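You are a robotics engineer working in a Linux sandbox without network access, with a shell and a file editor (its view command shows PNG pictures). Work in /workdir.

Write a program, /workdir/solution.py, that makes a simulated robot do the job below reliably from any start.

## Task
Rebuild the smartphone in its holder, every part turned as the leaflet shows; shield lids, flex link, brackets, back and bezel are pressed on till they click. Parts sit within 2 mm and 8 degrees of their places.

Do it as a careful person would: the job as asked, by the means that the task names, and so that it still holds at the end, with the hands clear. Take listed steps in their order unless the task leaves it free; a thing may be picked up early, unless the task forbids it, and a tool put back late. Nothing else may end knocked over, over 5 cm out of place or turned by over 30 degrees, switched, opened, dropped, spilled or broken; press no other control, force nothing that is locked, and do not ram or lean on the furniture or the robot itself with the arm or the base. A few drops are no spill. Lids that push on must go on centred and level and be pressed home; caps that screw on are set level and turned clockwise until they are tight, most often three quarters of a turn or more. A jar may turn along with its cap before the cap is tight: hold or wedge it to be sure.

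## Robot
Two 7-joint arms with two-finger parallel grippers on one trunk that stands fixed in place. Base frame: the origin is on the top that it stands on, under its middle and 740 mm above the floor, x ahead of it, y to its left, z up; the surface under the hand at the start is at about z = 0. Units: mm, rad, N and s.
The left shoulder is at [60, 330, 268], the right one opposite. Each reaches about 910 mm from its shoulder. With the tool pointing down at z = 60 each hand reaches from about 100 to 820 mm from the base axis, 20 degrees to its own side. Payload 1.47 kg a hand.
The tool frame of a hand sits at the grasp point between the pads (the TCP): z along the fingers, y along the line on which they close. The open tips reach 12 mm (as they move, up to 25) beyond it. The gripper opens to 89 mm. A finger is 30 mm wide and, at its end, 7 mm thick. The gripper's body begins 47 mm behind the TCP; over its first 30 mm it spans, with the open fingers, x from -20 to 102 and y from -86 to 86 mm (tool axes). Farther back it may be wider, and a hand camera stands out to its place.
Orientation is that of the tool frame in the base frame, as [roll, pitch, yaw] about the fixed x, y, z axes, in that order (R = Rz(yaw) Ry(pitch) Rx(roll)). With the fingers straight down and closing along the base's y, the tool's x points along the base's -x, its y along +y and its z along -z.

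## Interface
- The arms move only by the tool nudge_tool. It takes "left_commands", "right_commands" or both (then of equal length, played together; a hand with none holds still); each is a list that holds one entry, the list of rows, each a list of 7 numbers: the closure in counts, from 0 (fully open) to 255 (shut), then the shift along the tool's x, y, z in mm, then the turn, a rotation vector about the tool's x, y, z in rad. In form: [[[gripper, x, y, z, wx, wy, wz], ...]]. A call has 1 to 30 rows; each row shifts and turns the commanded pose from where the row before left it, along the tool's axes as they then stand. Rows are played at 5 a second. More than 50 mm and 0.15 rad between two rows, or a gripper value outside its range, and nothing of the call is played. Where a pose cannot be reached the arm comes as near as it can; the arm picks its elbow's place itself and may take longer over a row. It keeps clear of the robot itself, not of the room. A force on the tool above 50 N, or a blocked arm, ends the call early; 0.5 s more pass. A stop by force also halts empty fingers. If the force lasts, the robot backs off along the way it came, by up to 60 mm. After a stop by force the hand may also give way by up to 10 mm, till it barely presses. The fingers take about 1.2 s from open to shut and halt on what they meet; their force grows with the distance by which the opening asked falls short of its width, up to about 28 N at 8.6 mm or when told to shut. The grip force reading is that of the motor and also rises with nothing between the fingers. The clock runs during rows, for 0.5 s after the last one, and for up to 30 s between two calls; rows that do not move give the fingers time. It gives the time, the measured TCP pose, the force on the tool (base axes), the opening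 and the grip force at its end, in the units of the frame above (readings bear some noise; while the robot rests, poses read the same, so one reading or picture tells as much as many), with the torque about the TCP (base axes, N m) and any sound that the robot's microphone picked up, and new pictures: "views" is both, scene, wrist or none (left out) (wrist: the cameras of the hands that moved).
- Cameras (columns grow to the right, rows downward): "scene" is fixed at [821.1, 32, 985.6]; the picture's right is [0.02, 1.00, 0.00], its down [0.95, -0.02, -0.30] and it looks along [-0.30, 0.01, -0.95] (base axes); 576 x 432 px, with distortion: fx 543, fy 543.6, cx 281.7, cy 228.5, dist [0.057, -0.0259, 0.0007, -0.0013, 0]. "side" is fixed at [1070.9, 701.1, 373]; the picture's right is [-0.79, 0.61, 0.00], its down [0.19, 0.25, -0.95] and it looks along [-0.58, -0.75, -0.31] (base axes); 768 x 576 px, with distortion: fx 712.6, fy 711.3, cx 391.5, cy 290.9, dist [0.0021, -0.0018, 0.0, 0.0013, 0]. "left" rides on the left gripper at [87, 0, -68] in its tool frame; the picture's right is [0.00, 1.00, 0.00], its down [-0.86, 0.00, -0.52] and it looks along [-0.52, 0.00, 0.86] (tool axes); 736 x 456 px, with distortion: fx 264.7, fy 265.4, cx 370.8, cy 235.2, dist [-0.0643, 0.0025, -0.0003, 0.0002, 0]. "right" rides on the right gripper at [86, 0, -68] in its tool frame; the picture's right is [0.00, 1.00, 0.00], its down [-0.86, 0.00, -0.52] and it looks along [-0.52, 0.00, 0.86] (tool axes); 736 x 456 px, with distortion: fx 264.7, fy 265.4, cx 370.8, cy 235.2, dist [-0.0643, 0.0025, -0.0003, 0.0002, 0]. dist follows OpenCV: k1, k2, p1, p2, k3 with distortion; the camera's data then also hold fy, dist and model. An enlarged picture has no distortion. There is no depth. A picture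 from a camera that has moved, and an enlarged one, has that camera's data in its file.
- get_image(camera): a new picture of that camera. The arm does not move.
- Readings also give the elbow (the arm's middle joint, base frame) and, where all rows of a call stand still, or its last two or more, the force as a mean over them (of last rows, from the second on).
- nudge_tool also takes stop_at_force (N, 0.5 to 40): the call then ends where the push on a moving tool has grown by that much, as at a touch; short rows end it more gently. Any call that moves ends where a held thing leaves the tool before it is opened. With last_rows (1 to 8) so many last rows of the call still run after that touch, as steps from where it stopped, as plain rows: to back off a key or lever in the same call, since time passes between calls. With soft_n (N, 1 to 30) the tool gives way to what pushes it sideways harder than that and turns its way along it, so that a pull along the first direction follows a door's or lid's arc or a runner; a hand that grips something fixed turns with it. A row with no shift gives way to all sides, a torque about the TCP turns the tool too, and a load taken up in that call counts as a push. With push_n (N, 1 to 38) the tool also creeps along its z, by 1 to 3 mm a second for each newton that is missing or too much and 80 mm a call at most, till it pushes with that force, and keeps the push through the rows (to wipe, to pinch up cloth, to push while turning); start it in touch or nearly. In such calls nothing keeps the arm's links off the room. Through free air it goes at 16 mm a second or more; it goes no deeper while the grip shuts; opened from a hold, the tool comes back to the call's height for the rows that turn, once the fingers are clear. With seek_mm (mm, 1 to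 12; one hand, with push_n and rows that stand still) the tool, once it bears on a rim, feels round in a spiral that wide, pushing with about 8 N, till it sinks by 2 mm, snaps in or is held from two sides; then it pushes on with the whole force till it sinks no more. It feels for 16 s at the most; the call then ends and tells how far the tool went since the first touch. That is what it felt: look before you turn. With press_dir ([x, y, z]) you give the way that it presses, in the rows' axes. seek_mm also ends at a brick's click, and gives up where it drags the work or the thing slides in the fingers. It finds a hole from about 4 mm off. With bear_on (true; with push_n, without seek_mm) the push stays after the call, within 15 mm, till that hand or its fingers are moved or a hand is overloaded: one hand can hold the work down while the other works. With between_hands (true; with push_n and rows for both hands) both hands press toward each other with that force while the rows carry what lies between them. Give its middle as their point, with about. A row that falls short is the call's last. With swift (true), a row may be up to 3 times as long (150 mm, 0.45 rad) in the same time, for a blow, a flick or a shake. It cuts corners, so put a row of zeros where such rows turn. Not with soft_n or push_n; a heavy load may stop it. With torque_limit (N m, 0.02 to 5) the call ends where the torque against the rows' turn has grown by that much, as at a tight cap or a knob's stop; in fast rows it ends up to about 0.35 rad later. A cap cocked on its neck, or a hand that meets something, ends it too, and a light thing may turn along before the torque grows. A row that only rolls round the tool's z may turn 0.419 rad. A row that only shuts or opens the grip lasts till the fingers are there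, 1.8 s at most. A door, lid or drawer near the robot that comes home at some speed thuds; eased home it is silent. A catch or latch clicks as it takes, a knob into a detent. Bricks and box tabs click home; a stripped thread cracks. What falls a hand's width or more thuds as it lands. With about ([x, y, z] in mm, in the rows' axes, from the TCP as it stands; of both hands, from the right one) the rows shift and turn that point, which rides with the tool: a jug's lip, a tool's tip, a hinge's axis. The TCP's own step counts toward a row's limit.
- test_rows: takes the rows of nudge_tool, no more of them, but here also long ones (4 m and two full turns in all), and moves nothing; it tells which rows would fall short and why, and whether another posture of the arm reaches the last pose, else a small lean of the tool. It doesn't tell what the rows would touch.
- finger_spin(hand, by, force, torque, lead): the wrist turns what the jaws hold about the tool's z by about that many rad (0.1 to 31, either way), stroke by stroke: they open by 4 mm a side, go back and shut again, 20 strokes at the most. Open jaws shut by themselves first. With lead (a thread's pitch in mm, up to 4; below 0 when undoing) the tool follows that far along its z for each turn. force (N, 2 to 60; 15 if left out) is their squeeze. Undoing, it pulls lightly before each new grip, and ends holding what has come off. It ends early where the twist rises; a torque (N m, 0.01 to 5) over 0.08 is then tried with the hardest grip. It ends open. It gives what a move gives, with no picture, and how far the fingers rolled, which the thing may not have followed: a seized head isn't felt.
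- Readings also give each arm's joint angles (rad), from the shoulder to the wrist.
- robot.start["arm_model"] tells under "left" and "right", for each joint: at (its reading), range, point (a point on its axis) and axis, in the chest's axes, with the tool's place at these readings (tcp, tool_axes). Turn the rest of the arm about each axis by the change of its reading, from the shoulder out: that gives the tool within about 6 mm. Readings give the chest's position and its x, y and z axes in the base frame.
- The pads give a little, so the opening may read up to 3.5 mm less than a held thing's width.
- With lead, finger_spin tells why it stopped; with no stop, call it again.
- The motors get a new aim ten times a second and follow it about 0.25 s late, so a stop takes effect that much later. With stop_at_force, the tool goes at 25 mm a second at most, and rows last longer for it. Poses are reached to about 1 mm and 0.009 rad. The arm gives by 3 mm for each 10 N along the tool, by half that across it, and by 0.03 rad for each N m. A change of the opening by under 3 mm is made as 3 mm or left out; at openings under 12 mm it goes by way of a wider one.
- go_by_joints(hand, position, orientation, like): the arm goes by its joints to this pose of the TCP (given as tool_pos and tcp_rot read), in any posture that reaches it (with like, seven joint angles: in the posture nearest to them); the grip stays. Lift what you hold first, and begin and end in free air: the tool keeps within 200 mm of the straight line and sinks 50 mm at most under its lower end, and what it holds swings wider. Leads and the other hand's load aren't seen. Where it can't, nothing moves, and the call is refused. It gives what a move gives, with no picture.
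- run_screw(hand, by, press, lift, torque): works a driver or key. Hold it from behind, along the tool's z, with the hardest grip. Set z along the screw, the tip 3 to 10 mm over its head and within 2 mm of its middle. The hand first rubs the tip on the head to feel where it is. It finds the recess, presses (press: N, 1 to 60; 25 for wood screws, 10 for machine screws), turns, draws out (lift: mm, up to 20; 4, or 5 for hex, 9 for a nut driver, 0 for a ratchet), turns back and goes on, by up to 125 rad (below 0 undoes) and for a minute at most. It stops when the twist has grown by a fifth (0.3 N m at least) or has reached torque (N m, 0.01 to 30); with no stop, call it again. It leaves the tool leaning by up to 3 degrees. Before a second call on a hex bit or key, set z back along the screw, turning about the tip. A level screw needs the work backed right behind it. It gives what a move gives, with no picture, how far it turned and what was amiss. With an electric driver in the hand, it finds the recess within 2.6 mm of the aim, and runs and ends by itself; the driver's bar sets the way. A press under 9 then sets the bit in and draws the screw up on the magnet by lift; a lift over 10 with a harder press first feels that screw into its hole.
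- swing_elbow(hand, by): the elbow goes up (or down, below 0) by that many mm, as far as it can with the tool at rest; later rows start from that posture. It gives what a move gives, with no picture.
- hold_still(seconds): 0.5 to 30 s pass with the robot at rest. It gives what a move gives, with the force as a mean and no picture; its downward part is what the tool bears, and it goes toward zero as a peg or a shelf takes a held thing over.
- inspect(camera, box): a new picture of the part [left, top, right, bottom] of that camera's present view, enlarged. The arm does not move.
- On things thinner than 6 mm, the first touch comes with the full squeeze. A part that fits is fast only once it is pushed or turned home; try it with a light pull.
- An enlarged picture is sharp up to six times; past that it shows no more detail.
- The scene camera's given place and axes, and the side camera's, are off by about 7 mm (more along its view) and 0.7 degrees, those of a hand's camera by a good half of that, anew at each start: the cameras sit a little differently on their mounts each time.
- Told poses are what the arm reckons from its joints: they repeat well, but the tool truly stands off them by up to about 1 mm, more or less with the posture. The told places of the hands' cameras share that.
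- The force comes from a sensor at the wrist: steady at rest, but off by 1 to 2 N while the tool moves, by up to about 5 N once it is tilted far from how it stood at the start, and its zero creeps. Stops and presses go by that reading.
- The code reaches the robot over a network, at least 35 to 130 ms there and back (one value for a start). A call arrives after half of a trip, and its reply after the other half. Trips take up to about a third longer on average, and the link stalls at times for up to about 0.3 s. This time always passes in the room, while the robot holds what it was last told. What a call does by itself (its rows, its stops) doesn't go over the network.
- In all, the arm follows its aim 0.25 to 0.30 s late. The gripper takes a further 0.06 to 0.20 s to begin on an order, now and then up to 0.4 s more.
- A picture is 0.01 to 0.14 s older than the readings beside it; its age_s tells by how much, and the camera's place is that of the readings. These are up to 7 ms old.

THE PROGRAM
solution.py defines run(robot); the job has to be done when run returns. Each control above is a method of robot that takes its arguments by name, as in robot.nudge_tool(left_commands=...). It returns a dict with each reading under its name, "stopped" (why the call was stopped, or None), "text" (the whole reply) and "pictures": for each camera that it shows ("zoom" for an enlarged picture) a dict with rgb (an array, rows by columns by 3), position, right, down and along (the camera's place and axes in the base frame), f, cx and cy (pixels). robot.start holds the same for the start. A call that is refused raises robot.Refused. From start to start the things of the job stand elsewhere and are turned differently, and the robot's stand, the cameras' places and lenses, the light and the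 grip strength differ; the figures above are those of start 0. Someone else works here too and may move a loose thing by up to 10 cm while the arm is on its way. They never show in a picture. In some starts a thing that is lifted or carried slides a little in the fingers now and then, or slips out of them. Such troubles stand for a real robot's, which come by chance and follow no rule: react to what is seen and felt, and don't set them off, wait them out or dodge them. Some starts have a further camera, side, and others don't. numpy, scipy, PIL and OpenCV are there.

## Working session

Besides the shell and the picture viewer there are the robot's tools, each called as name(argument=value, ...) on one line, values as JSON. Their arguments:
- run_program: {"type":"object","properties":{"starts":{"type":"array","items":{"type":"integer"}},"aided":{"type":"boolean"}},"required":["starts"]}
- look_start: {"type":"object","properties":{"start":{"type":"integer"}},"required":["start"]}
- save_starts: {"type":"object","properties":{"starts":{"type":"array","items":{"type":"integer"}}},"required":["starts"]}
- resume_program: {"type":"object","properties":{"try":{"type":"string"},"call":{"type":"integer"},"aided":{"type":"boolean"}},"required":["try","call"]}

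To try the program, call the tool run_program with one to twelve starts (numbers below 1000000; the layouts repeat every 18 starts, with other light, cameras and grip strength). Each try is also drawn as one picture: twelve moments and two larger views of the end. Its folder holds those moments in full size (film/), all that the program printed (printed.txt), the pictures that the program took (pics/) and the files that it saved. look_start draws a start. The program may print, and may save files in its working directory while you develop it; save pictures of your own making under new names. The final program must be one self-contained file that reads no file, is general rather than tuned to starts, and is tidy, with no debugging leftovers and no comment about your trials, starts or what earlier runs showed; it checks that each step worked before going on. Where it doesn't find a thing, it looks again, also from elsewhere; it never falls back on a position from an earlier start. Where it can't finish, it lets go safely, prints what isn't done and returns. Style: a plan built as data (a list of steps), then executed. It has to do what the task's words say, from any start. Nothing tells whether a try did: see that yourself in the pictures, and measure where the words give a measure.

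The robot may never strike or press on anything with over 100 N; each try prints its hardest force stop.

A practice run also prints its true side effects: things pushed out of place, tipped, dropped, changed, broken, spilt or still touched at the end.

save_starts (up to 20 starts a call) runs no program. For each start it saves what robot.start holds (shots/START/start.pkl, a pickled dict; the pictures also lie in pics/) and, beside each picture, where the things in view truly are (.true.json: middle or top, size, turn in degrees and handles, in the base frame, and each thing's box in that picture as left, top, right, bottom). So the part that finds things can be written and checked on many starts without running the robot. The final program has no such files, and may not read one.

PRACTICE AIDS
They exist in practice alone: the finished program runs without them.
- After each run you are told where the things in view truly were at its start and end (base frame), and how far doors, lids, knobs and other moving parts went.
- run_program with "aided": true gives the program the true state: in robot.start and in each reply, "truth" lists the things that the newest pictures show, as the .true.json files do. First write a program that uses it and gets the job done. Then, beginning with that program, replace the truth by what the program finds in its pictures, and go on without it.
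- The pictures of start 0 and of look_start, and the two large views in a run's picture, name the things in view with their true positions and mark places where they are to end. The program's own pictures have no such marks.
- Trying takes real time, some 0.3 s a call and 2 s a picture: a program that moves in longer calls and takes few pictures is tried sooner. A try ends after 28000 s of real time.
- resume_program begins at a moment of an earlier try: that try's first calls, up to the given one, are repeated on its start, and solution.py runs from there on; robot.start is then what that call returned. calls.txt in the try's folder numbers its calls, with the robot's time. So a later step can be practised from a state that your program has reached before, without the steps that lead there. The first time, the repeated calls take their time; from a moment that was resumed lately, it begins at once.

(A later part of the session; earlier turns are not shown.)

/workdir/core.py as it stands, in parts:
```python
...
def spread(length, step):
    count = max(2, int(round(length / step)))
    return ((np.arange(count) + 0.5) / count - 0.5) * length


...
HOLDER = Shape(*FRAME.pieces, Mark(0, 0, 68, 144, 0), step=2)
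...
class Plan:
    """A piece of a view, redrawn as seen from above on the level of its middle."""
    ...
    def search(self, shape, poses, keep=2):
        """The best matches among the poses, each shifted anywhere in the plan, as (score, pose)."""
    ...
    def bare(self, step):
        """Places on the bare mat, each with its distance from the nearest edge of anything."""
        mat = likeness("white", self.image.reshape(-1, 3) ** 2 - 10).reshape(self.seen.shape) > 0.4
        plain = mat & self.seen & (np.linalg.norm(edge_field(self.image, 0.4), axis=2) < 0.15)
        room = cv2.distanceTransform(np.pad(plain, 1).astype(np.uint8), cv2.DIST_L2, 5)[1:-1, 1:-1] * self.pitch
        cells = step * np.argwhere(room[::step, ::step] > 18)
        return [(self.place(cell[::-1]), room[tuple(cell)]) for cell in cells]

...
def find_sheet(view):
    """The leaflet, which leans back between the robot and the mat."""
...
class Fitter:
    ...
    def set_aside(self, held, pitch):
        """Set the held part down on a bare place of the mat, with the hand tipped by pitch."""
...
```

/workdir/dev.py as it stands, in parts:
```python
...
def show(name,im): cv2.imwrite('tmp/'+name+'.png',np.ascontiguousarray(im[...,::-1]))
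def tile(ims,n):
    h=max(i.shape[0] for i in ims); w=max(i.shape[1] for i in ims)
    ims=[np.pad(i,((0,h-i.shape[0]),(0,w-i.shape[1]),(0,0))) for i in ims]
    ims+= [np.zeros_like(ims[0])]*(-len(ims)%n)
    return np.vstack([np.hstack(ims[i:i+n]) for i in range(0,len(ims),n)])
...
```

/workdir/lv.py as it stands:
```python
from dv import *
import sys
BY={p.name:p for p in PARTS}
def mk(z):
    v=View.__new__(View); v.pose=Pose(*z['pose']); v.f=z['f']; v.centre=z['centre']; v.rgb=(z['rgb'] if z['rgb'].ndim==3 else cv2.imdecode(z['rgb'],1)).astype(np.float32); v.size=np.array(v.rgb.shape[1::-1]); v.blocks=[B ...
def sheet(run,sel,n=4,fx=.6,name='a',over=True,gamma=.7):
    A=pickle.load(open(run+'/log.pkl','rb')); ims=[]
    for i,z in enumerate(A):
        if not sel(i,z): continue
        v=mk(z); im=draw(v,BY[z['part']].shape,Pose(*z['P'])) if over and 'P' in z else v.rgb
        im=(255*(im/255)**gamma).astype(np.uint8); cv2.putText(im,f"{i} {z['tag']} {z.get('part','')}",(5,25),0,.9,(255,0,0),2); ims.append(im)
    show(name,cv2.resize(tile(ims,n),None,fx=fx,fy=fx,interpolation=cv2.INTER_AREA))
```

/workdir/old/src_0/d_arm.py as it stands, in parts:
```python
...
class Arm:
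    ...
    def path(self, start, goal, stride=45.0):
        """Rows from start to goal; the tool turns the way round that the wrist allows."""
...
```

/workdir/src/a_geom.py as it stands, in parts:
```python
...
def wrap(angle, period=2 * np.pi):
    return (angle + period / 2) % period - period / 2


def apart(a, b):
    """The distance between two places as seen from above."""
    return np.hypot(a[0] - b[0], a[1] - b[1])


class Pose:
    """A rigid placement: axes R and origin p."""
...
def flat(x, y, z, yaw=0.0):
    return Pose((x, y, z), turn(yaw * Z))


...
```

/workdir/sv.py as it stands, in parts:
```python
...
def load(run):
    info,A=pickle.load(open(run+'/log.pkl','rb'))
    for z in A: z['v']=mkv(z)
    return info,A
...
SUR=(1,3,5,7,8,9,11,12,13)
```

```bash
                tool = tool.moved((*(place - (tool @ held)(shape.middle))[:2], bench.mat - bottom))
                room = min(np.min(thing.distance(tool(HAND[:, :3])) - HAND[:, 3]) for thing in things)
                if cost + max(0, 6 - room) < best[0]:
                    best = min(best, (cost + max(0, 6 - room) + arm.strain(tool), tool), key=lambda item: item[0])
        cost, tool = best
        if not tool:
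            raise Setback("there is no bare place for it")
        log(' aside', round(cost, 2), fmt(tool))  # DEV
        self.moves += 1
        self.carry(tool.moved(8 * Z), tool, held)
        touched = arm.feel(14)
        log('  down', touched, arm.pose.p - tool.p, arm.read('force'), arm.read('joint angles'))  # DEV
        pose = arm.pose @ held
        arm.grip(min(FULL_WIDTH, arm.width + 6))
        middle = pose(shape.middle)
        self.stock.expect(self.part, flat(*middle[:2], bench.mat, pose.yaw))
        arm.go(raised(arm.aim))

    def steer(self, held, goal, tolerance):
        arm = self.arm
        for _ in range(5):
            error, shift, rotvec = best_step(arm.pose, held, goal, self.part)
            if self.part.misfit(arm.pose @ held, goal) < max(tolerance, error + 0.03) and not shift[2]:
                return
            arm.play([arm.aim.moved(shift, rotvec)], still=2)

    def over_seat(self, held, grasp, hover):
        """Carry the part over its seat; gives the seat's exact pose."""
        arm, bench, part = self.arm, self.bench, self.part
        tool = bench.frame @ grasp.seat @ held.inv
        self.carry(tool.moved((hover + 3) * Z), tool, held)
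        view = arm.look_at(part.shape, arm.pose @ held, 30)
        seen = self.sight_held(view, held, 0.6)
        frame = bench.sight_frame(view, part.shape.blocks(arm.pose @ seen))
        if not frame:
            self.set_aside(held, 0)
            bench.find_holder()
            raise Setback("the holder had moved")
        keep('seat', view, part=part.name, P=arm.pose @ seen, F=frame)  # DEV
        return frame @ grasp.seat

    def put_in(self, held, grasp):
        """Lower the part into its seat as far as the fingers allow, and let it go."""
        arm, part = self.arm, self.part
        hover = max(part.rim, grasp.lift) + 1.5
        seat = self.over_seat(held, grasp, hover)
        self.stock.expect(part, seat)
        for attempt in range(8):
            tolerance = 0.15 + 0.03 * attempt
            self.steer(held, seat.moved(hover * Z), tolerance)
            free = arm.read("force")[2]
            log('  steered', fmt(seat.inv @ arm.pose @ held))  # DEV
            for _ in range(7):
                arm.rise(-1)
                if arm.read("force")[2] - free > 1.5 or not arm.holding:
                    break
            pose = arm.pose @ held
            log('     down', (seat.inv @ pose).p, round(part.misfit(pose, seat), 2), round(arm.read("force")[2] - free, 1))  # DEV
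            if (seat.inv @ pose).p[2] < part.rim - 0.9 or part.misfit(pose, seat) < tolerance + 0.15 or not arm.holding:
                break
            arm.rise(2)
        arm.grip(grasp.width + RELEASE_GAP)
        arm.rise(25)

    def check(self):
        """See that the part is at its seat; gives the frame's exact pose."""
        bench, part = self.bench, self.part
        seat = bench.frame @ Pose(part.seat)
        view = self.arm.look_at(part.shape, seat, 30)
        frame = bench.sight_frame(view, part.shape.blocks(seat)) or bench.frame
        seat = frame @ Pose(part.seat)
        seen, score = fit([view], part.shape, seat, (1, 1, 0.5, 0.1, 0.1, 0.1), (12, 6, 3, 2, 1.5), bench.built(frame))
        keep('after', view, part=part.name, P=seen, F=frame)  # DEV
        log('  after', fmt(seat.inv @ seen), round(score, 2), round(colour_score([view], part.shape, seen, bench.built(frame)), 2))  # DEV
        if score * colour_score([view], part.shape, seen, bench.built(frame)) ** 0.7 < 0.35 or part.misfit(seen, seat) > 2.2:
            raise Setback("it is not at its seat")
        return frame

    def press(self, spot, frame):
        """Press with the shut fingers, ever harder if it is to click; gives its height over its seat."""
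        arm, part = self.arm, self.part
        top = np.add(part.seat, (*spot, part.top))
        options = sorted(presses_on(top, self.bench.built()), key=lambda option: -option[1])[:8]
        tool = frame @ max(options, key=lambda option: option[1] - 0.3 * arm.strain(frame @ option[0]))[0]
        arm.set_opening(0)
        arm.travel(tool.moved(6 * Z), tool)
        arm.feel(9, stride=1)
        before, arm.heard, heights = arm.heard, False, []
        for force in PRESSES if part.clicks else PRESSES[:1]:
            arm.play(still=7, push_n=force)
            arm.aim = arm.pose
            heights.append(frame.inv((*arm.pose.p[:2], arm.tip_height))[2] - top[2])
            log('     press', force, round(heights[-1], 2), arm.read('force'), arm.heard, arm.reply['stopped'] or '')  # DEV
            if arm.heard or heights[0] > 2.8:
                break
        arm.heard |= before
        arm.rise(25)
        arm.grip(12)
        return heights[0]

    def press_home(self):
        part, frame = self.part, self.check()
        heights = [self.press(spot, frame) for spot in part.spots]
        self.check()
        if not (self.arm.heard if part.clicks else abs(heights[0]) < 1.0 + 0.4 * self.doubts):
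            raise Setback("it did not go home")
E
cat > src/j_plan.py <<'E'


# ---------------------------------------------------------------- the plan

def make_plan(bench, stock):
    """The job as a list of steps: what each achieves, how often it is tried, and its action with the arguments."""
    def fit_part(part):
        Fitter(bench, stock, part).run()

    plan = [("find the leaflet", 1, bench.find_leaflet), ("find the holder", 2, bench.find_holder)]
    for arm in bench.arms:
        plan += [(f"gauge the {arm.side} camera", 3, bench.calibrate, arm.side),
                 (f"gauge the {arm.side} finger tips", 3, bench.gauge_tips)]
        plan += [("survey the table", 2, stock.survey, y) for y in STATIONS if y * arm.sign > 0]
    return plan + [(f"fit the {part.name}", 2, fit_part, part) for panel in LEAFLET for part in panel]


def carry_out(step):
    """Gives what went wrong at the last try, or None when the step is done."""
    _, tries, action, *arguments = step
    trouble = None
    for _ in range(tries):
        try:
            return action(*arguments)
        except Setback as setback:
            trouble = setback
            log('STEP SETBACK', setback)  # DEV
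    return trouble


def withdraw(bench):
    """Set down whatever a hand holds, and park both."""
    for arm in sorted(bench.arms, key=lambda each: each is not bench.arm):
        if arm.holding:
            arm.feel(arm.tip_height + 2)
            arm.grip(arm.width + 6)
        try:
            bench.park(arm)
        except Setback:
            arm.rise(100)


def run(robot):
    bench = Bench(robot)
    plan = make_plan(bench, Stock(bench))
    for number, step in enumerate(plan):
        trouble = carry_out(step)
        if trouble:
            print(f"Could not {step[0]}: {trouble}.")
            print("Not done:", "; ".join(later[0] for later in plan[number:]))
            break
    else:
        print("The phone is rebuilt.")
    withdraw(bench)
E
sed -i 's/from functools import cached_property/from functools import cached_property, partial/' src/a_geom.py
cat > x_base.py <<'E'


import pickle,time,sys,re
np.set_printoptions(precision=2,suppress=True,linewidth=200)
def fmt(p): return f'{p.p} {np.degrees(rotvec_of(p.R)).round(1)}'
LOG=[]
def log(*a): print(*[re.sub(r'array\(|np.float64\(','(',str(x)) for x in a],flush=True)
def keep(tag,v,**k):
    LOG.append(dict(tag=tag,rgb=cv2.imencode('.jpg',np.clip(v.rgb,0,255).astype(np.uint8),[1,95])[1],pose=(v.pose.p,v.pose.R),f=v.f,centre=v.centre,tool=(v.tool.p,v.tool.R),blocks=[(b.pose.p,b.pose.R,b.half) for b in v.blocks],**{n:(x.p,x.R) if isinstance(x,Pose) else x for n,x in k.items()}))
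    if tag not in('zoom',): print(f'[{len(LOG)-1}]',end='')
SEEN=set()
def odd(r):
    for l in r['text'].split('\n'):
        if not re.match(r'(t:|left_|right_|chest|truth|(left|right) joints allow)',l) and 'changed by as much as was asked' not in l:
            k=re.sub(r'[-\d.]+','#',l)
            if k not in SEEN or re.search('heard|leant|left the tool|stopped|short',l): SEEN.add(k); print('      TEXT',r.get('t'),l[:300])
real_run=run
def run(robot):
    t0=time.time(); c0=time.process_time()
    try: real_run(robot)
    finally: pickle.dump(LOG,open('log.pkl','wb')); print('real',round(time.time()-t0),'cpu',round(time.process_time()-c0))
E
echo "" > x_none.py; sh b.sh x_none.py; python -m pyflakes solution.py 2>/dev/null | head; wc -l solution.py
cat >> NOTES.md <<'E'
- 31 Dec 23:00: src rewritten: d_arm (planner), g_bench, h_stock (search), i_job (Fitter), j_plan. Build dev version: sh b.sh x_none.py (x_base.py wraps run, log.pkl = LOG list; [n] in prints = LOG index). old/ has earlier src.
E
```

```text
1863 solution.py
```

```bash
cd /workdir; cat > tmp/v5.py <<'E'
import sys,time; sys.path.insert(0,'.')
from sv import *
ims=[]
for s in SUR:
    info,A=load(f'runs/026_start{s}'); c=info['cal']['left']; F=Pose(c[3],c[4])
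    v=[z for z in A if z['tag']=='leaf2'][0]['v']; t=time.time(); P,sc=find_sheet(v); t1=time.time()
    z=min([z for z in A if z['tag']=='over'],key=lambda z:abs(z['y']-F.p[1])); v=z['v']
    plan=Plan(v,(500,z['y'],30),(280,240),1.6); m=plan.search(HOLDER,[flat(*plan.middle,y) for y in spread(2*np.pi,.04)],1)
    g=m[0][1]; far=[sc for sc,p in m if apart(p.p,F.p)>20 or abs(wrap(p.yaw-F.yaw,np.pi))>.2]
    print(s,P.p,round(sc,2),round(t1-t,1),'holder',g.p-F.p,np.degrees(wrap(g.yaw-F.yaw)).round(1),round(m[0][0],2),round(far[0],2),round(time.time()-t1,1))
    if s in(3,8):
      for z in A:
        if z['tag']=='over' and abs(z['y'])<400:
            plan=Plan(z['v'],(500,z['y'],8),(255,140),1.); im=np.clip(plan.image**2-10,0,255).astype(np.uint8).copy()
            for p,r in plan.bare(12): cv2.circle(im,tuple(((p-plan.middle)[:2]+plan.count).astype(int).tolist()),int(r/10),(0,0,255),-1)
            ims.append(im)
show('a',tile(ims,2)[::1])
E
python tmp/v5.py
```

```text
1 [222.85  56.   140.99] 0.97 2.0 holder [-0.4  -0.58 -0.24] -0.4 0.7 0.32 1.3
3 [187.19  40.32 138.5 ] 0.99 1.8 holder [0.55 1.56 0.12] -0.5 0.83 0.35 1.3
5 [230.13 -17.9  140.58] 0.96 1.8 holder [-0.29  0.7  -0.48] -0.2 0.86 0.36 1.3
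7 [233.09  16.21 140.87] 0.97 1.8 holder [-0.24  0.6  -0.38] -0.6 0.85 0.32 1.3
8 [228.01 -46.93 139.06] 0.99 1.8 holder [ 0.6  -0.3  -0.33] 0.0 0.79 0.38 1.3
9 [207.32   0.21 134.34] 0.99 1.9 holder [-0.45 -1.71 -0.22] 0.7 0.87 0.36 1.3
11 [230.45  22.97 138.98] 0.98 1.8 holder [-0.77 -0.86 -0.26] -0.3 0.88 0.35 1.3
12 [189.63  16.43 135.39] 0.98 1.8 holder [ 0.36  0.46 -0.8 ] 0.9 0.86 0.4 1.3
13 [234.13 -11.97 131.46] 0.96 1.8 holder [-0.54 -1.12 -0.49] -0.5 0.67 0.32 1.3
```

View /workdir/tmp/a.png

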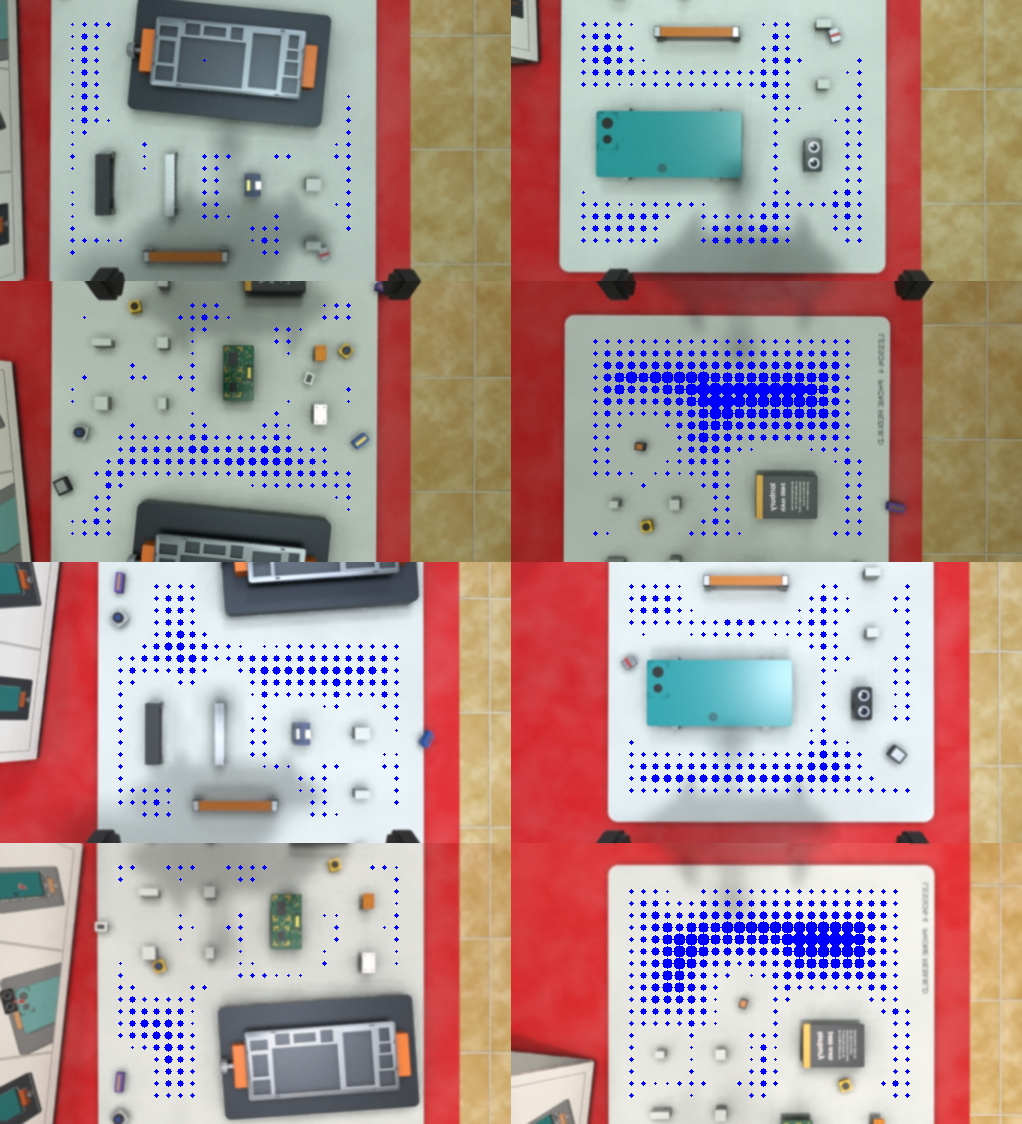

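run_program(starts=[18])

```text
start 18: the program ran to its end; ended at 2938 s after 2179 calls; force stops 0; side effects: none; picture: runs/028_start18/film.png
truly, at the start (base frame, mm): clamped phone frame middle [576.0, 9.0, 18.0], turned 94.0 degrees; main camera middle [452.0, 124.0, 7.0], turned -127.0 degrees; wide camera middle [397.0, 40.0, 7.0], turned 41.0 degrees; front camera middle [495.0, -181.0, 7.0], turned -97.0 degrees; earpiece middle [403.0, 88.0, 7.0], turned 114.0 degrees; ringer module middle [663.0, 93.0, 7.0], turned -157.0 degrees; headphone jack middle [626.0, 398.0, 7.0], turned -155.0 degrees; vibration unit middle [598.0, 278.0, 7.0], turned 146.0 degrees; antenna module middle [422.0, -35.0, 7.0], turned -162.0 degrees; fingerprint sensor middle [584.0, -274.0, 7.0], turned -153.0 degrees; green main board middle [530.0, -120.0, 15.0], turned 90.0 degrees; blue charging board middle [546.0, 190.0, 16.0], turned 90.0 degrees; smartphone battery middle [565.0, -220.0, 16.0], turned 90.0 degrees; large shield lid middle [610.0, -80.0, 15.0], turned 90.0 degrees; small shield lid middle [610.0, -140.0, 15.0], turned 90.0 degrees; main flex link middle [480.0, 260.0, 14.0], turned 90.0 degrees
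truly, at the end (base frame, mm): clamped phone frame middle [578.0, 7.0, 18.0], turned 94.0 degrees; main camera middle [521.0, -17.0, 31.0], turned -86.0 degrees; wide camera middle [520.0, -1.0, 31.0], turned 94.0 degrees; front camera middle [519.0, 11.0, 31.0], turned -86.0 degrees; earpiece middle [518.0, 24.0, 31.0], turned 94.0 degrees; ringer module middle [637.0, -10.0, 31.0], turned -86.0 degrees; headphone jack middle [634.0, 30.0, 31.0], turned 94.0 degrees; vibration unit middle [612.0, 32.0, 31.0], turned 94.0 degrees; antenna module middle [592.0, 31.0, 31.0], turned -86.0 degrees; fingerprint sensor middle [570.0, 32.0, 34.0], turned -176.0 degrees; green main board middle [545.0, 5.0, 30.0], turned 94.0 degrees; blue charging board middle [636.0, 10.0, 31.0], turned 94.0 degrees; smartphone battery middle [594.0, 2.0, 31.0], turned 94.0 degrees; large shield lid middle [540.0, -9.0, 33.0], turned -86.0 degrees; small shield lid middle [539.0, 18.0, 33.0], turned 94.0 degrees; main flex link middle [593.0, 8.0, 33.0], turned 94.0 degrees
.74))]
 choose left cost 0.02 0.02 w 64 tool [ 0.15 -0.13 21.82] [ 127.2 -127.2   -1. ] seat False lift 0.0 pitch 0.0
[418][419]  refit [-0.13 -0.36  0.  ] 0.93
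  touch False -2.77 above wanted -6.72 [-1.2  0.2 -0.7]
  depth error 0.32
  shut 64.0 17.9 [-1.   0.2 -0.5] [ 0.  -0.1  0.2]
 aside 14.6 [580.68 126.14  28.73] [152.2  96.1   0. ]
  down True [ 0.42 -0.14  7.67] [-1.2  0.4  0.8] [ 0.38  0.56 -0.01  1.87  0.02  0.72  1.49]
== back 2817.3
[420][421]  close back [581.43 125.73   7.78] [('back', ([579.06, 129.6 ,   9.09]), 0, (0.45))]
[422]  close back [581.43 125.73   7.78] [('back', ([578.64, 130.75,  15.8 ]), 14, (0.76))]
 choose left cost 5.63 0.7 w 64 tool [-2.61 -0.08 14.15] [-119.8  119.9  -13.9] seat False lift 0.0 pitch 0.0
[423][424]  refit [0.54 0.14 0.  ] 0.98
  touch True -0.01 above wanted -3.66 [-0.8  0.2  1.3]
  depth error -0.26
  shut 63.6 27.6 [-1.1  0.5 -0.7] [-0.2  0.1  0.2]
 aside 13.82 [580.3  126.09  28.73] [ 139.2 -114.1    0. ]
  down True [0.2  0.21 7.57] [-2.2  0.7  1.7] [ 0.35  0.55  0.03  1.87 -0.02  0.72 -0.99]
== back 2857.7
[425][426]  close back [581.19 126.18   7.78] [('back', ([578.02, 124.9 ,  17.8 ]), 1, (0.85))]
 choose left cost 5.45 0.83 w 64 tool [-0.   -3.   21.59] [ 127.3 -127.3   -0. ] seat True lift 0.0 pitch 0.0
[427][428]  refit [0.31 0.31 0.  ] 0.88
  touch True 0.17 above wanted -12.87 [-1.8  0.4  2.1]
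  depth error -0.33
[429]  refit [ 0.16 -0.28  0.  ] 0.93
  shut 64.0 16.5 [-0.8  0.3 -0.4] [ 0.  -0.1  0. ]
[430]  held [-1.48  0.21 -0.03] [-0.3   0.9   0.24] 0.81 64.0
SETBACK it slid in the fingers
 aside 13.82 [580.88 125.82  28.73] [ 106.7 -145.    -0. ]
  down True [ 0.62 -0.32  6.77] [-0.9  0.2  1.2] [ 0.34  0.56  0.04  1.87 -0.03  0.72 -1.48]
== back 2891.9
[431][432]  close back [581.66 125.57   7.78] [('back', ([581.23, 130.61,  12.08]), 0, (0.39))]
[433]  close back [581.66 125.57   7.78] [('back', ([580.66, 130.9 ,  15.72]), 12, (0.84))]
 choose left cost 5.5 0.63 w 64 tool [ 2.56  1.26 15.44] [-120.3 -120.6   11.4] seat False lift 0.0 pitch 0.0
[434][435]  refit [ 0.31  0.01 -0.  ] 0.99
  touch True 0.06 above wanted -5.18 [-0.8  0.2  1.2]
  depth error -0.22
  shut 63.6 18.1 [-0.6  0.1 -0.3] [0.1 0.1 0.1]
 aside 13.83 [580.49 124.91  28.73] [ 106.7 -145.    -0. ]
  down True [0.11 0.09 8.17] [-1.   0.3 -0.8] [ 0.35  0.55  0.03  1.87 -0.02  0.72 -1.48]
STEP SETBACK it slid in the fingers
Could not fit the back: it slid in the fingers.
Not done: fit the back; fit the bezel
real 3411 cpu 248
```

```bash
cd /workdir
head -c 14000 runs/028_start18/printed.txt | cut -c1-230
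```

```text
leaflet [202.39  37.5  136.13] [47.4 44.7 78.4] 0.99
[0]holder [571.11  12.63  30.  ] [ 0.  0. 94.] [571.14   8.85  25.44] [ 0.2  0.2 93.9] 0.99
[1]  cal view [ 7.96  0.62 -2.87] 0.97
  cal view [ 5.4   1.6  -3.87] 0.97
  cal view [ 3.48  0.77 -4.62] 0.99
  cal view [ 1.15  1.75 -3.66] 0.9
  cal view [ 0.4  -0.87 -3.83] 0.96
  cal view [-0.53 -3.11 -3.03] 0.99
  cal view [ 2.97 -3.18 -5.  ] 1.0
  cal view [ 5.37 -4.38 -3.27] 0.99
cal [574.92   7.55  29.73] [ 0.1 -0.  93.4] [ 89.44  -0.26 -71.6 ] 0.9997201260165471 8
   frame [-0.05  0.12  0.01] -0.03 0.99
tip error -0.2748374139255283
[2]survey 110 11 [('silver br', ([464., 189.]), 0.97), ('wide came', ([395.,  39.]), 0.94), ('ringer', ([661.,  91.]), 0.93), ('charging ', ([545., 189.]), 0.88), ('black bra', ([400., 189.]), 0.84), ('earpiece', ([401.,  87.]), 0
   posture off [-0.06  0.01 -0.23  2.11  0.35  1.14 -2.03] [ 0.31  0.01 -0.6   2.11  0.35  1.14 -2.03]
[8]survey 330 21 [('headphone', ([626., 397.]), 0.99), ('vibration', ([596., 277.]), 0.93), ('back', ([455., 369.]), 0.91), ('flex link', ([480., 259.]), 0.77), ('bezel', ([596., 379.]), 0.61), ('small shi', ([705., 283.]), 0.36)]
[12]survey 550 31 [('main boar', ([642., 656.]), 0.4)]
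  cal view [6.53 1.75 2.26] 0.92
  cal view [5.5  2.76 1.75] 0.87
  cal view [4.04 2.42 0.81] 0.99
  cal view [2.73 1.14 1.45] 0.98
  cal view [ 2.59 -0.82  1.54] 0.96
  cal view [ 3.73 -1.72  2.28] 0.97
  cal view [ 4.75 -2.9   0.99] 0.99
  cal view [ 7.07 -1.96  1.41] 0.97
cal [576.2    8.91  30.94] [-0.1 -0.1 93.8] [ 90.52   0.72 -66.92] 0.9979745624781091 8
   frame [ 0.11 -0.07  0.01] 0.0 0.99
tip error -0.2016632487715917
[20]survey -110 52 [('antenna', ([422., -36.]), 0.94), ('front cam', ([ 495., -181.]), 0.94), ('small shi', ([ 610., -140.]), 0.86), ('large shi', ([611., -80.]), 0.84), ('battery', ([ 566., -220.]), 0.71), ('main boar', ([ 530., 
   posture off [-0.03  0.   -0.26  2.11  0.35  1.15 -2.03] [-0.29  0.    0.    2.11  0.35  1.15 -2.03]
[26]survey -330 60 [('fingerpri', ([ 585., -274.]), 0.94), ('battery', ([ 566., -220.]), 0.71)]
[30]survey -550 73 []
== earpiece 188.1
[36][37]  close earpiece [401.2   87.41   5.28] [('earpiece', ([401.81,  87.01,   6.92]), 0, (0.8))]
 choose left cost 4.32 3.13 w 12 tool [ 0.   10.5  26.38] [127.3 127.3   0. ] seat True lift 2.8 pitch 0.0
[38][39]  refit [ 0.55 -0.    0.  ] 0.95
  touch True -0.19 above wanted -1.42 [-1.   0.1  2.9]
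  depth error -0.38
[40]  refit [-0.17 -0.09  0.  ] 0.97
  shut 11.8 15.7 [0.1 0.  0.1] [ 0.   0.  -0.1]
[41]  held [-0.35  0.16 -0.  ] [-0.06 -1.23  0.06] 1.0 11.8
[42]  held [ 0.02 -0.03  0.  ] [ 0.06 -0.59 -0.14] 0.93 11.8
   frame [-0.16 -0.41  0.09] 0.06 0.94
[43]  steered [-0.06 -0.27  4.35] [-1.3  1.2 -0. ]
     down [ 0.06 -0.07  2.15] 0.08 2.1
   frame [-0.18  0.27  0.13] -0.07 1.0
[44]  after [ 0.29 -0.01  0.06] [1.1 0.3 0. ] 0.99 0.75
     press 4 -0.24 [-1.4  0.8  4.9] False 
   frame [-0.04  0.19  0.14] 0.03 1.0
[45]  after [ 0.36  0.21 -0.03] [ 2.2 -0.9  0.1] 1.0 0.8
== front camera 254.6
[46][47]  close front camera [ 495.34 -181.47    9.18] [('front cam', ([ 495.11, -181.03,    8.2 ]), 0, (0.9))]
 choose right cost 2.92 1.97 w 10 tool [-7.5   0.   27.32] [  0. 180.   0.] seat True lift 1.8 pitch 0.0
[48][49]  refit [ 0.05 -0.11  0.  ] 1.0
  touch True -0.23 above wanted -2.38 [-0.9 -0.1  2.4]
  depth error 0.38
[50]  refit [ 0.43 -0.27 -0.  ] 0.91
  shut 10.0 18.3 [-0.3  0.4 -0.4] [-0.1 -0.1 -0.1]
[51]  held [-0.03  0.21 -0.01] [ 0.1  -0.43  0.  ] 0.7 10.0
[52]  held [ 0.01 -0.05  0.  ] [ 0.1  -0.08 -0.05] 0.45 10.0
   frame [ 0.59 -0.06  0.17] -0.05 0.95
[53]  steered [0.06 0.18 3.5 ] [ 0.  -0.5 -0. ]
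     down [-0.18  0.4   1.99] 0.4 1.7
  steered [-0.06 -0.11  3.8 ] [ 0.  -0.5 -0. ]
     down [-0.19  0.3   2.09] 0.3 2.7
   frame [-0.05  0.08  0.18] 0.0 0.96
[54]  after [-0.21  0.11  0.13] [-0.2  2.9 -1.2] 0.86 0.85
     press 4 -0.54 [-0.2  0.4  2.9] False 
   frame [-0.52  0.05  0.15] 0.05 0.95
[55]  after [-0.04  0.34  0.1 ] [ 1.9 -0.8 -0.5] 0.92 0.82
== wide camera 317.1
[56][57]  close wide camera [394.79  39.24   5.25] [('wide came', ([397.29,  39.91,   8.1 ]), 0, (0.72))]
 choose right cost 4.38 2.63 w 12 tool [ 0.   10.5  26.88] [127.3 127.3   0. ] seat True lift 2.3 pitch 0.0
[58][59]  refit [ 3.76 -8.75  0.  ] 0.07
SETBACK it is no longer there
== wide camera 329.5
[60][61]  close wide camera [397.29  39.91   8.1 ] []
[62]  close wide camera [397.29  39.91   8.1 ] []
[63][64]  close wide camera [522.07 -98.32   8.03] [('main boar', ([ 530.13, -119.89,   16.63]), 0, (0.68))]
[65]  close wide camera [522.07 -98.32   8.03] [('main boar', ([ 530.22, -119.9 ,   16.81]), 0, (0.64))]
[66][67]  close wide camera [ 612.48 -578.76    8.3 ] []
[68]  close wide camera [ 612.48 -578.76    8.3 ] [('wide came', ([ 592.85, -580.26,   10.91]), 175, (0.19))]
[69]   jump cost 6.6 [([ 0.64,  0.99, -0.6 ,  1.11,  0.53,  1.19, -0.24])] [708.82 125.23  81.93]
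[70]  close wide camera [709.21 125.38   8.19] []
   jump cost 6.9 [([ 0.64,  0.99, -0.6 ,  1.1 ,  0.53,  1.19,  0.96])] [709.21 124.96  81.93]
[71]  close wide camera [709.21 125.38   8.19] [('wide came', ([715.21, 129.52,  -2.81]), 171, (0.07))]
[72]survey 110 65 [('silver br', ([465., 190.]), 0.98), ('ringer', ([661.,  92.]), 0.93), ('wide came', ([451.,  43.]), 0.93), ('charging ', ([545., 189.]), 0.89), ('black bra', ([400., 189.]), 0.81), ('main came', ([450., 124.]),
   posture off [ 1.06  0.01 -0.43  2.5   0.01  0.63  0.  ] [0.63 0.01 0.   2.51 0.   0.63 0.  ]
[78][79]  close wide camera [450.98  43.14   5.16] [('wide came', ([451.3 ,  42.91,   6.7 ]), 0, (0.82))]
 choose left cost 6.2 2.33 w 12 tool [ 0.    3.   26.88] [ 127.3 -127.3   -0. ] seat True lift 2.3 pitch 0.0
[80][81]  refit [0.51 0.44 0.  ] 0.7
  touch True 0.62 above wanted -1.93 [-0.9  0.2  2.3]
  depth error -0.08
[82]  refit [-0.38 -0.43  0.  ] 0.8
  shut 11.8 16.2 [-0.1 -0.2 -0.3] [ 0.   0.  -0.1]
[83]  held [-0.08  0.15  0.  ] [-0.22  0.12  0.17] 0.48 11.8
[84]  held [0.16 0.08 0.  ] [ 0.04  0.5  -0.06] 0.76 11.8
   frame [ 0.09 -0.03  0.17] 0.0 0.92
[85]  steered [-0.02 -0.01  3.52] [-0.3 -0.1 -0. ]
     down [ 0.18 -0.13  2.42] 0.18 2.2
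   frame [ 0.15 -0.05  0.15] -0.02 0.95
[86]  after [-0.12  0.02  0.04] [-1.3 -2.7 -0.2] 0.85 0.89
     press 4 -0.21 [-1.5  0.6  4.2] False 
   frame [-0.1   0.09  0.17] 0.02 0.95
[87]  after [ 0.01 -0.    0.08] [-0.8 -2.7  0.2] 0.85 0.89
== main camera 460.1
[88][89]  close main camera [450.41 123.81   2.59] [('main came', ([451.06, 122.86,   7.09]), 0, (0.7))]
[90]  close main camera [450.41 123.81   2.59] [('main came', ([451.15, 122.8 ,   7.25]), 0, (0.69))]
 choose left cost 5.2 2.63 w 14 tool [ 0.   10.5  26.93] [ 127.3 -127.3   -0. ] seat True lift 2.3 pitch 0.0
[91][92]  refit [0.18 0.45 0.  ] 0.76
  touch True 0.28 above wanted -1.98 [-1.   0.1  2.1]
  depth error -0.02
[93]  refit [ 0.08 -0.22  0.  ] 0.83
  shut 14.1 16.6 [-0.2 -0.3 -0.3] [0. 0. 0.]
[94]  held [-0.01  0.23 -0.01] [-0.25 -0.03  0.27] 0.71 14.1
[95]  held [ 0.15  0.01 -0.  ] [0.04 0.15 0.1 ] 0.76 14.1
   frame [ 0.3  -0.02  0.17] -0.02 0.92
[96]  steered [0.11 0.51 3.28] [ 0.5 -0.5  0.3]
     down [-0.35  0.43  2.28] 0.47 2.8
  steered [ 0.12 -0.66  3.45] [-1.  -1.   0.3]
     down [ 0.33 -0.68  2.85] 0.72 2.5
  steered [-0.31 -0.18  3.56] [ 0.  -0.7 -0.1]
     down [ 0.12 -0.1   2.46] 0.12 1.9
   frame [-0.12  0.13  0.11] 0.08 0.93
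[97]  after [ 0.12  0.36 -0.2 ] [ 0.3 -3.3 -0.1] 0.91 0.8
     press 4 -0.14 [-1.7  0.9  3.9] False 
   frame [ 0.08 -0.6   0.08] -0.03 0.89
[98]  after [-0.32  0.23 -0.14] [4.6 0.1 0.2] 0.93 0.73
== charging board 537.0
[99][100]  close charging board [544.8  188.94  17.17] [('charging ', ([544.8 , 188.26,  16.3 ]), 0, (0.87))]
 choose left cost 5.94 0.58 w 22 tool [ -0.01 -11.98  25.33] [ 127.3 -127.3    0.1] seat False lift 0.0 pitch 0.0
[101][102]  refit [0.17 0.24 0.  ] 1.0
  touch True -0.29 above wanted -9.83 [-1.3 -0.2  2.2]
  depth error -0.37
  shut 21.8 18.1 [-0.4 -0.3 -0.6] [-0.1  0.  -0.1]
 aside 0.43 [565.85 114.97  29.18] [ 106.1 -145.4   -0. ]
  down True [-0.05  0.03  0.32] [-1.  -0.1  2. ] [ 0.36  0.55  0.05  1.91 -0.04  0.69 -1.45]
== charging board 572.4
[103][104]  close charging board [568.76 125.59   6.73] [('charging ', ([569.06, 125.74,   7.08]), 0, (0.91))]
 choose left cost 5.18 2.13 w 22 tool [ 0.   10.5  25.32] [ 127.3 -127.3   -0. ] seat True lift 1.8 pitch 0.0
[105][106]  refit [0.02 0.29 0.  ] 1.0
  touch True -0.13 above wanted -0.62 [-0.8  0.1  2.1]
  depth error -0.38
[107]  refit [0.17 0.14 0.  ] 0.93
  shut 21.8 17.9 [-0.2 -0.3 -0.2] [-0.4 -0.4 -0.1]
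[108]  held [-0.64  0.27 -0.  ] [ 0.06 -0.06  0.11] 0.97 21.8
[109]  held [ 0.11 -0.13  0.  ] [-0.21  0.21 -0.22] 0.91 21.8
   frame [-0.24  0.01  0.17] -0.02 0.98
[110]  steered [0.01 0.02 3.49] [ 1.   0.3 -0.1]
     down [-0.18  0.1   1.5 ] 0.2 2.6
   frame [0.17 0.28 0.12] -0.05 1.0
[111]  after [-0.06  0.01  0.04] [0.6 0.2 0.1] 1.0 0.83
     press 4 0.05 [-1.5  0.6  3.9] False 
   frame [-0.35 -0.2   0.13] 0.0 0.92
[112]  after [-0.22 -0.2   0.09] [0.8 0.4 0.1] 1.0 0.81
== headphone jack 620.3
[113][114]  close headphone jack [625.86 396.53   6.94] [('headphone', ([625.76, 396.29,   6.24]), 0, (0.88))]
 choose left cost 4.48 1.83 w 16 tool [-3.    0.   27.45] [180.  -0.   0.] seat True lift 1.8 pitch 0.0
[115][116]  refit [-0.11 -0.23 -0.  ] 0.92
  touch True 0.91 above wanted -2.54 [-1.1 -0.4  2. ]
  depth error -0.36
[117]  refit [1.01 0.67 0.  ] 0.93
  shut 15.9 16.6 [-0.3  0.  -0.5] [-0.1  0.  -0.1]
[118]  held [-0.14  0.22 -0.  ] [ 0.03 -0.78  0.09] 0.91 15.9
[119]  held [-0.12 -0.02 -0.  ] [-0.   -1.25  0.01] 0.96 15.9
   frame [0.31 0.66 0.07] -0.13 0.89
[120]  steered [-0.01  0.02  3.84] [-0.1  0.4  0.1]
     down [0.2  0.11 1.55] 0.22 2.3
   frame [-0.07  0.13  0.08] 0.05 0.84
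[121]  after [-0.08 -0.02  0.16] [ 0.4 -1.7  0.4] 0.98 0.99
     press 4 -0.74 [-2.   0.4  3.8] False 
   frame [-0.18 -0.56  0.16] 0.1 0.95
[122]  after [ 0.06 -0.38 -0.08] [0.8 2.5 0. ] 0.99 0.98
== ringer 671.5
[123][124]  close ringer [661.25  91.87   7.78] [('ringer', ([662.  ,  91.07,   6.88]), 0, (0.86))]
 choose left cost 9.73 0.58 w 13 tool [-0.03 12.06 27.26] [ 127.2 -127.2    0.2] seat False lift 0.0 pitch 0.0
[125][126]  refit [0.04 0.09 0.  ] 0.94
  touch True 0.07 above wanted -2.32 [-1.  -0.2  2.1]
  depth error 0.32
  shut 13.3 16.5 [-0.3 -0.3 -0.2] [ 0.   0.  -0.1]
 aside 0.4 [605.97 130.54  30.54] [177.2 -31.4   0. ]
  down True [ 0.73 -0.44  0.06] [-1.2  0.   2.2] [ 0.58  0.65 -0.27  1.75  0.23  0.77 -0.15]
== ringer 706.2
[127][128]  close ringer [617.71 125.51   6.73] [('ringer', ([617.57, 125.94,   6.42]), 0, (0.94))]
 choose left cost 7.04 2.53 w 16 tool [10.5   0.   27.45] [  0. 180.   0.] seat True lift 2.2 pitch 0.0
[129][130]  refit [-0.16  0.4   0.  ] 0.89
  touch True 0.55 above wanted -2.57 [-1.2  0.   2.3]
  depth error -0.33
[131]  refit [-0.01 -0.52  0.  ] 0.96
  shut 15.9 16.1 [-0.3 -0.2 -0.2] [0.  0.1 0. ]
[132]  held [-0.04  0.21 -0.  ] [ 0.14 -0.31  0.03] 0.82 15.9
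[133]  held [ 0.04 -0.01 -0.  ] [ 0.08 -0.36  0.05] 0.97 15.9
   frame [0.23 0.48 0.11] -0.06 0.85
[134]  steered [-0.02  0.13  3.59] [-0.1 -0.5  0.1]
     down [-0.11 -0.43  3.01] 0.44 1.8
  steered [ 0.14 -0.2   4.  ] [-0.2 -1.5  0.1]
     down [ 0.44 -0.06  2.5 ] 0.45 2.2
  steered [-0.14  0.05  3.39] [ 0.5 -0.5 -0. ]
     down [-0.1  -0.91  2.29] 0.92 2.5
  steered [ 0.48 -0.1   4.04] [ 0.9 -0.8  0. ]
     down [ 0.52 -0.3   2.72] 0.52 2.0
  steered [ 0.55 -0.14  3.2 ] [-0.4  0.6  0.1]
     down [ 0.23 -0.46  3.  ] 0.46 2.4
  steered [ 0.06 -0.06  3.43] [ 0.5 -1.4 -0.4]
     down [-0.04 -0.08  2.43] 0.12 3.7
   frame [-0.09 -0.22  0.1 ] -0.0 0.91
[135]  after [-0.4   0.07  0.15] [-0.6 -1.2 -0.1] 0.95 0.94
     press 4 -0.36 [-1.7  0.6  4.3] False 
   frame [-0.57 -0.25  0.08] 0.09 0.77
[136]  after [-0.31 -0.24  0.25] [1.  0.2 0.3] 0.98 0.94
== antenna 803.4
[137][138]  close antenna [422.13 -36.16   7.93] [('antenna', ([420.48, -36.17,   5.68]), 0, (0.79))]
 choose left cost 2.16 1.13 w 20 tool [10.5   0.   26.45] [  0. 180.   0.] seat True lift 0.7 pitch 0.0
[139][140]  refit [0.98 0.62 0.  ] 1.0
  touch True 0.86 above wanted -1.63 [-1.   0.5  2.5]
  depth error -0.36
[141]  refit [-0.44 -0.11 -0.  ] 0.97
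  shut 20.0 18.3 [-0.3 -0.1 -0.1] [ 0.   0.  -0.1]
[142]  held [-0.19  0.18 -0.01] [-0.19 -1.31  0.23] 1.0 20.0
[143]  held [-0.04  0.06 -0.01] [-0.08 -0.62  0.05] 0.96 20.0
   frame [0.43 0.03 0.06] 0.01 0.9
[144]  steered [-0.1   0.15  3.66] [ 0.  -0.1  0.1]
     down [-0.12 -0.02  0.66] 0.14 2.6
   frame [0.04 0.16 0.12] 0.03 0.96
[145]  after [-0.09  0.07  0.08] [-1.3 -1.6 -0.3] 0.96 0.97
     press 4 -0.26 [-1.7  0.5  4.5] False 
   frame [-0.17 -0.42  0.2 ] 0.02 0.95
[146]  after [-0.12  0.14  0.16] [0.6 1.  0.2] 0.96 0.98
== vibration unit 859.2
[147][148]  close vibration unit [596.41 277.33   7.85] [('vibration', ([597.47, 276.34,   5.99]), 0, (0.66))]
[149]  close vibration unit [596.41 277.33   7.85] [('vibration', ([597.52, 276.28,   6.4 ]), 1, (0.61))]
 choose left cost 6.01 1.13 w 10 tool [ 0.   10.5  26.32] [ 127.3 -127.3   -0. ] seat True lift 0.7 pitch 0.0
[150][151]  refit [0.32 0.27 0.  ] 0.8
  touch True 9.22 above wanted 7.86 [-1.2 -0.1  2.4]
SETBACK the fingers met something
== vibration unit 885.0
[152][153]  close vibration unit [597.52 276.28   6.4 ] [('vibration', ([597.6 , 276.26,   6.65]), 0, (0.64))]
[154]  close vibration unit [597.52 276.28   6.4 ] [('vibration', ([597.53, 276.26,   6.23]), 1, (0.54))]
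 choose left cost 6.7 1.13 w 10 tool [ 0.   10.5  26.32] [ 127.3 -127.3   -0. ] seat True lift 0.7 pitch 0.0
[155][156]  refit [ 0.39 -0.02  0.  ] 0.88
  touch True 9.12 above wanted 7.47 [-1.3  0.   2.5]
SETBACK the fingers met something
== vibration unit 906.4
[157][158]  close vibration unit [597.53 276.26   6.23
```

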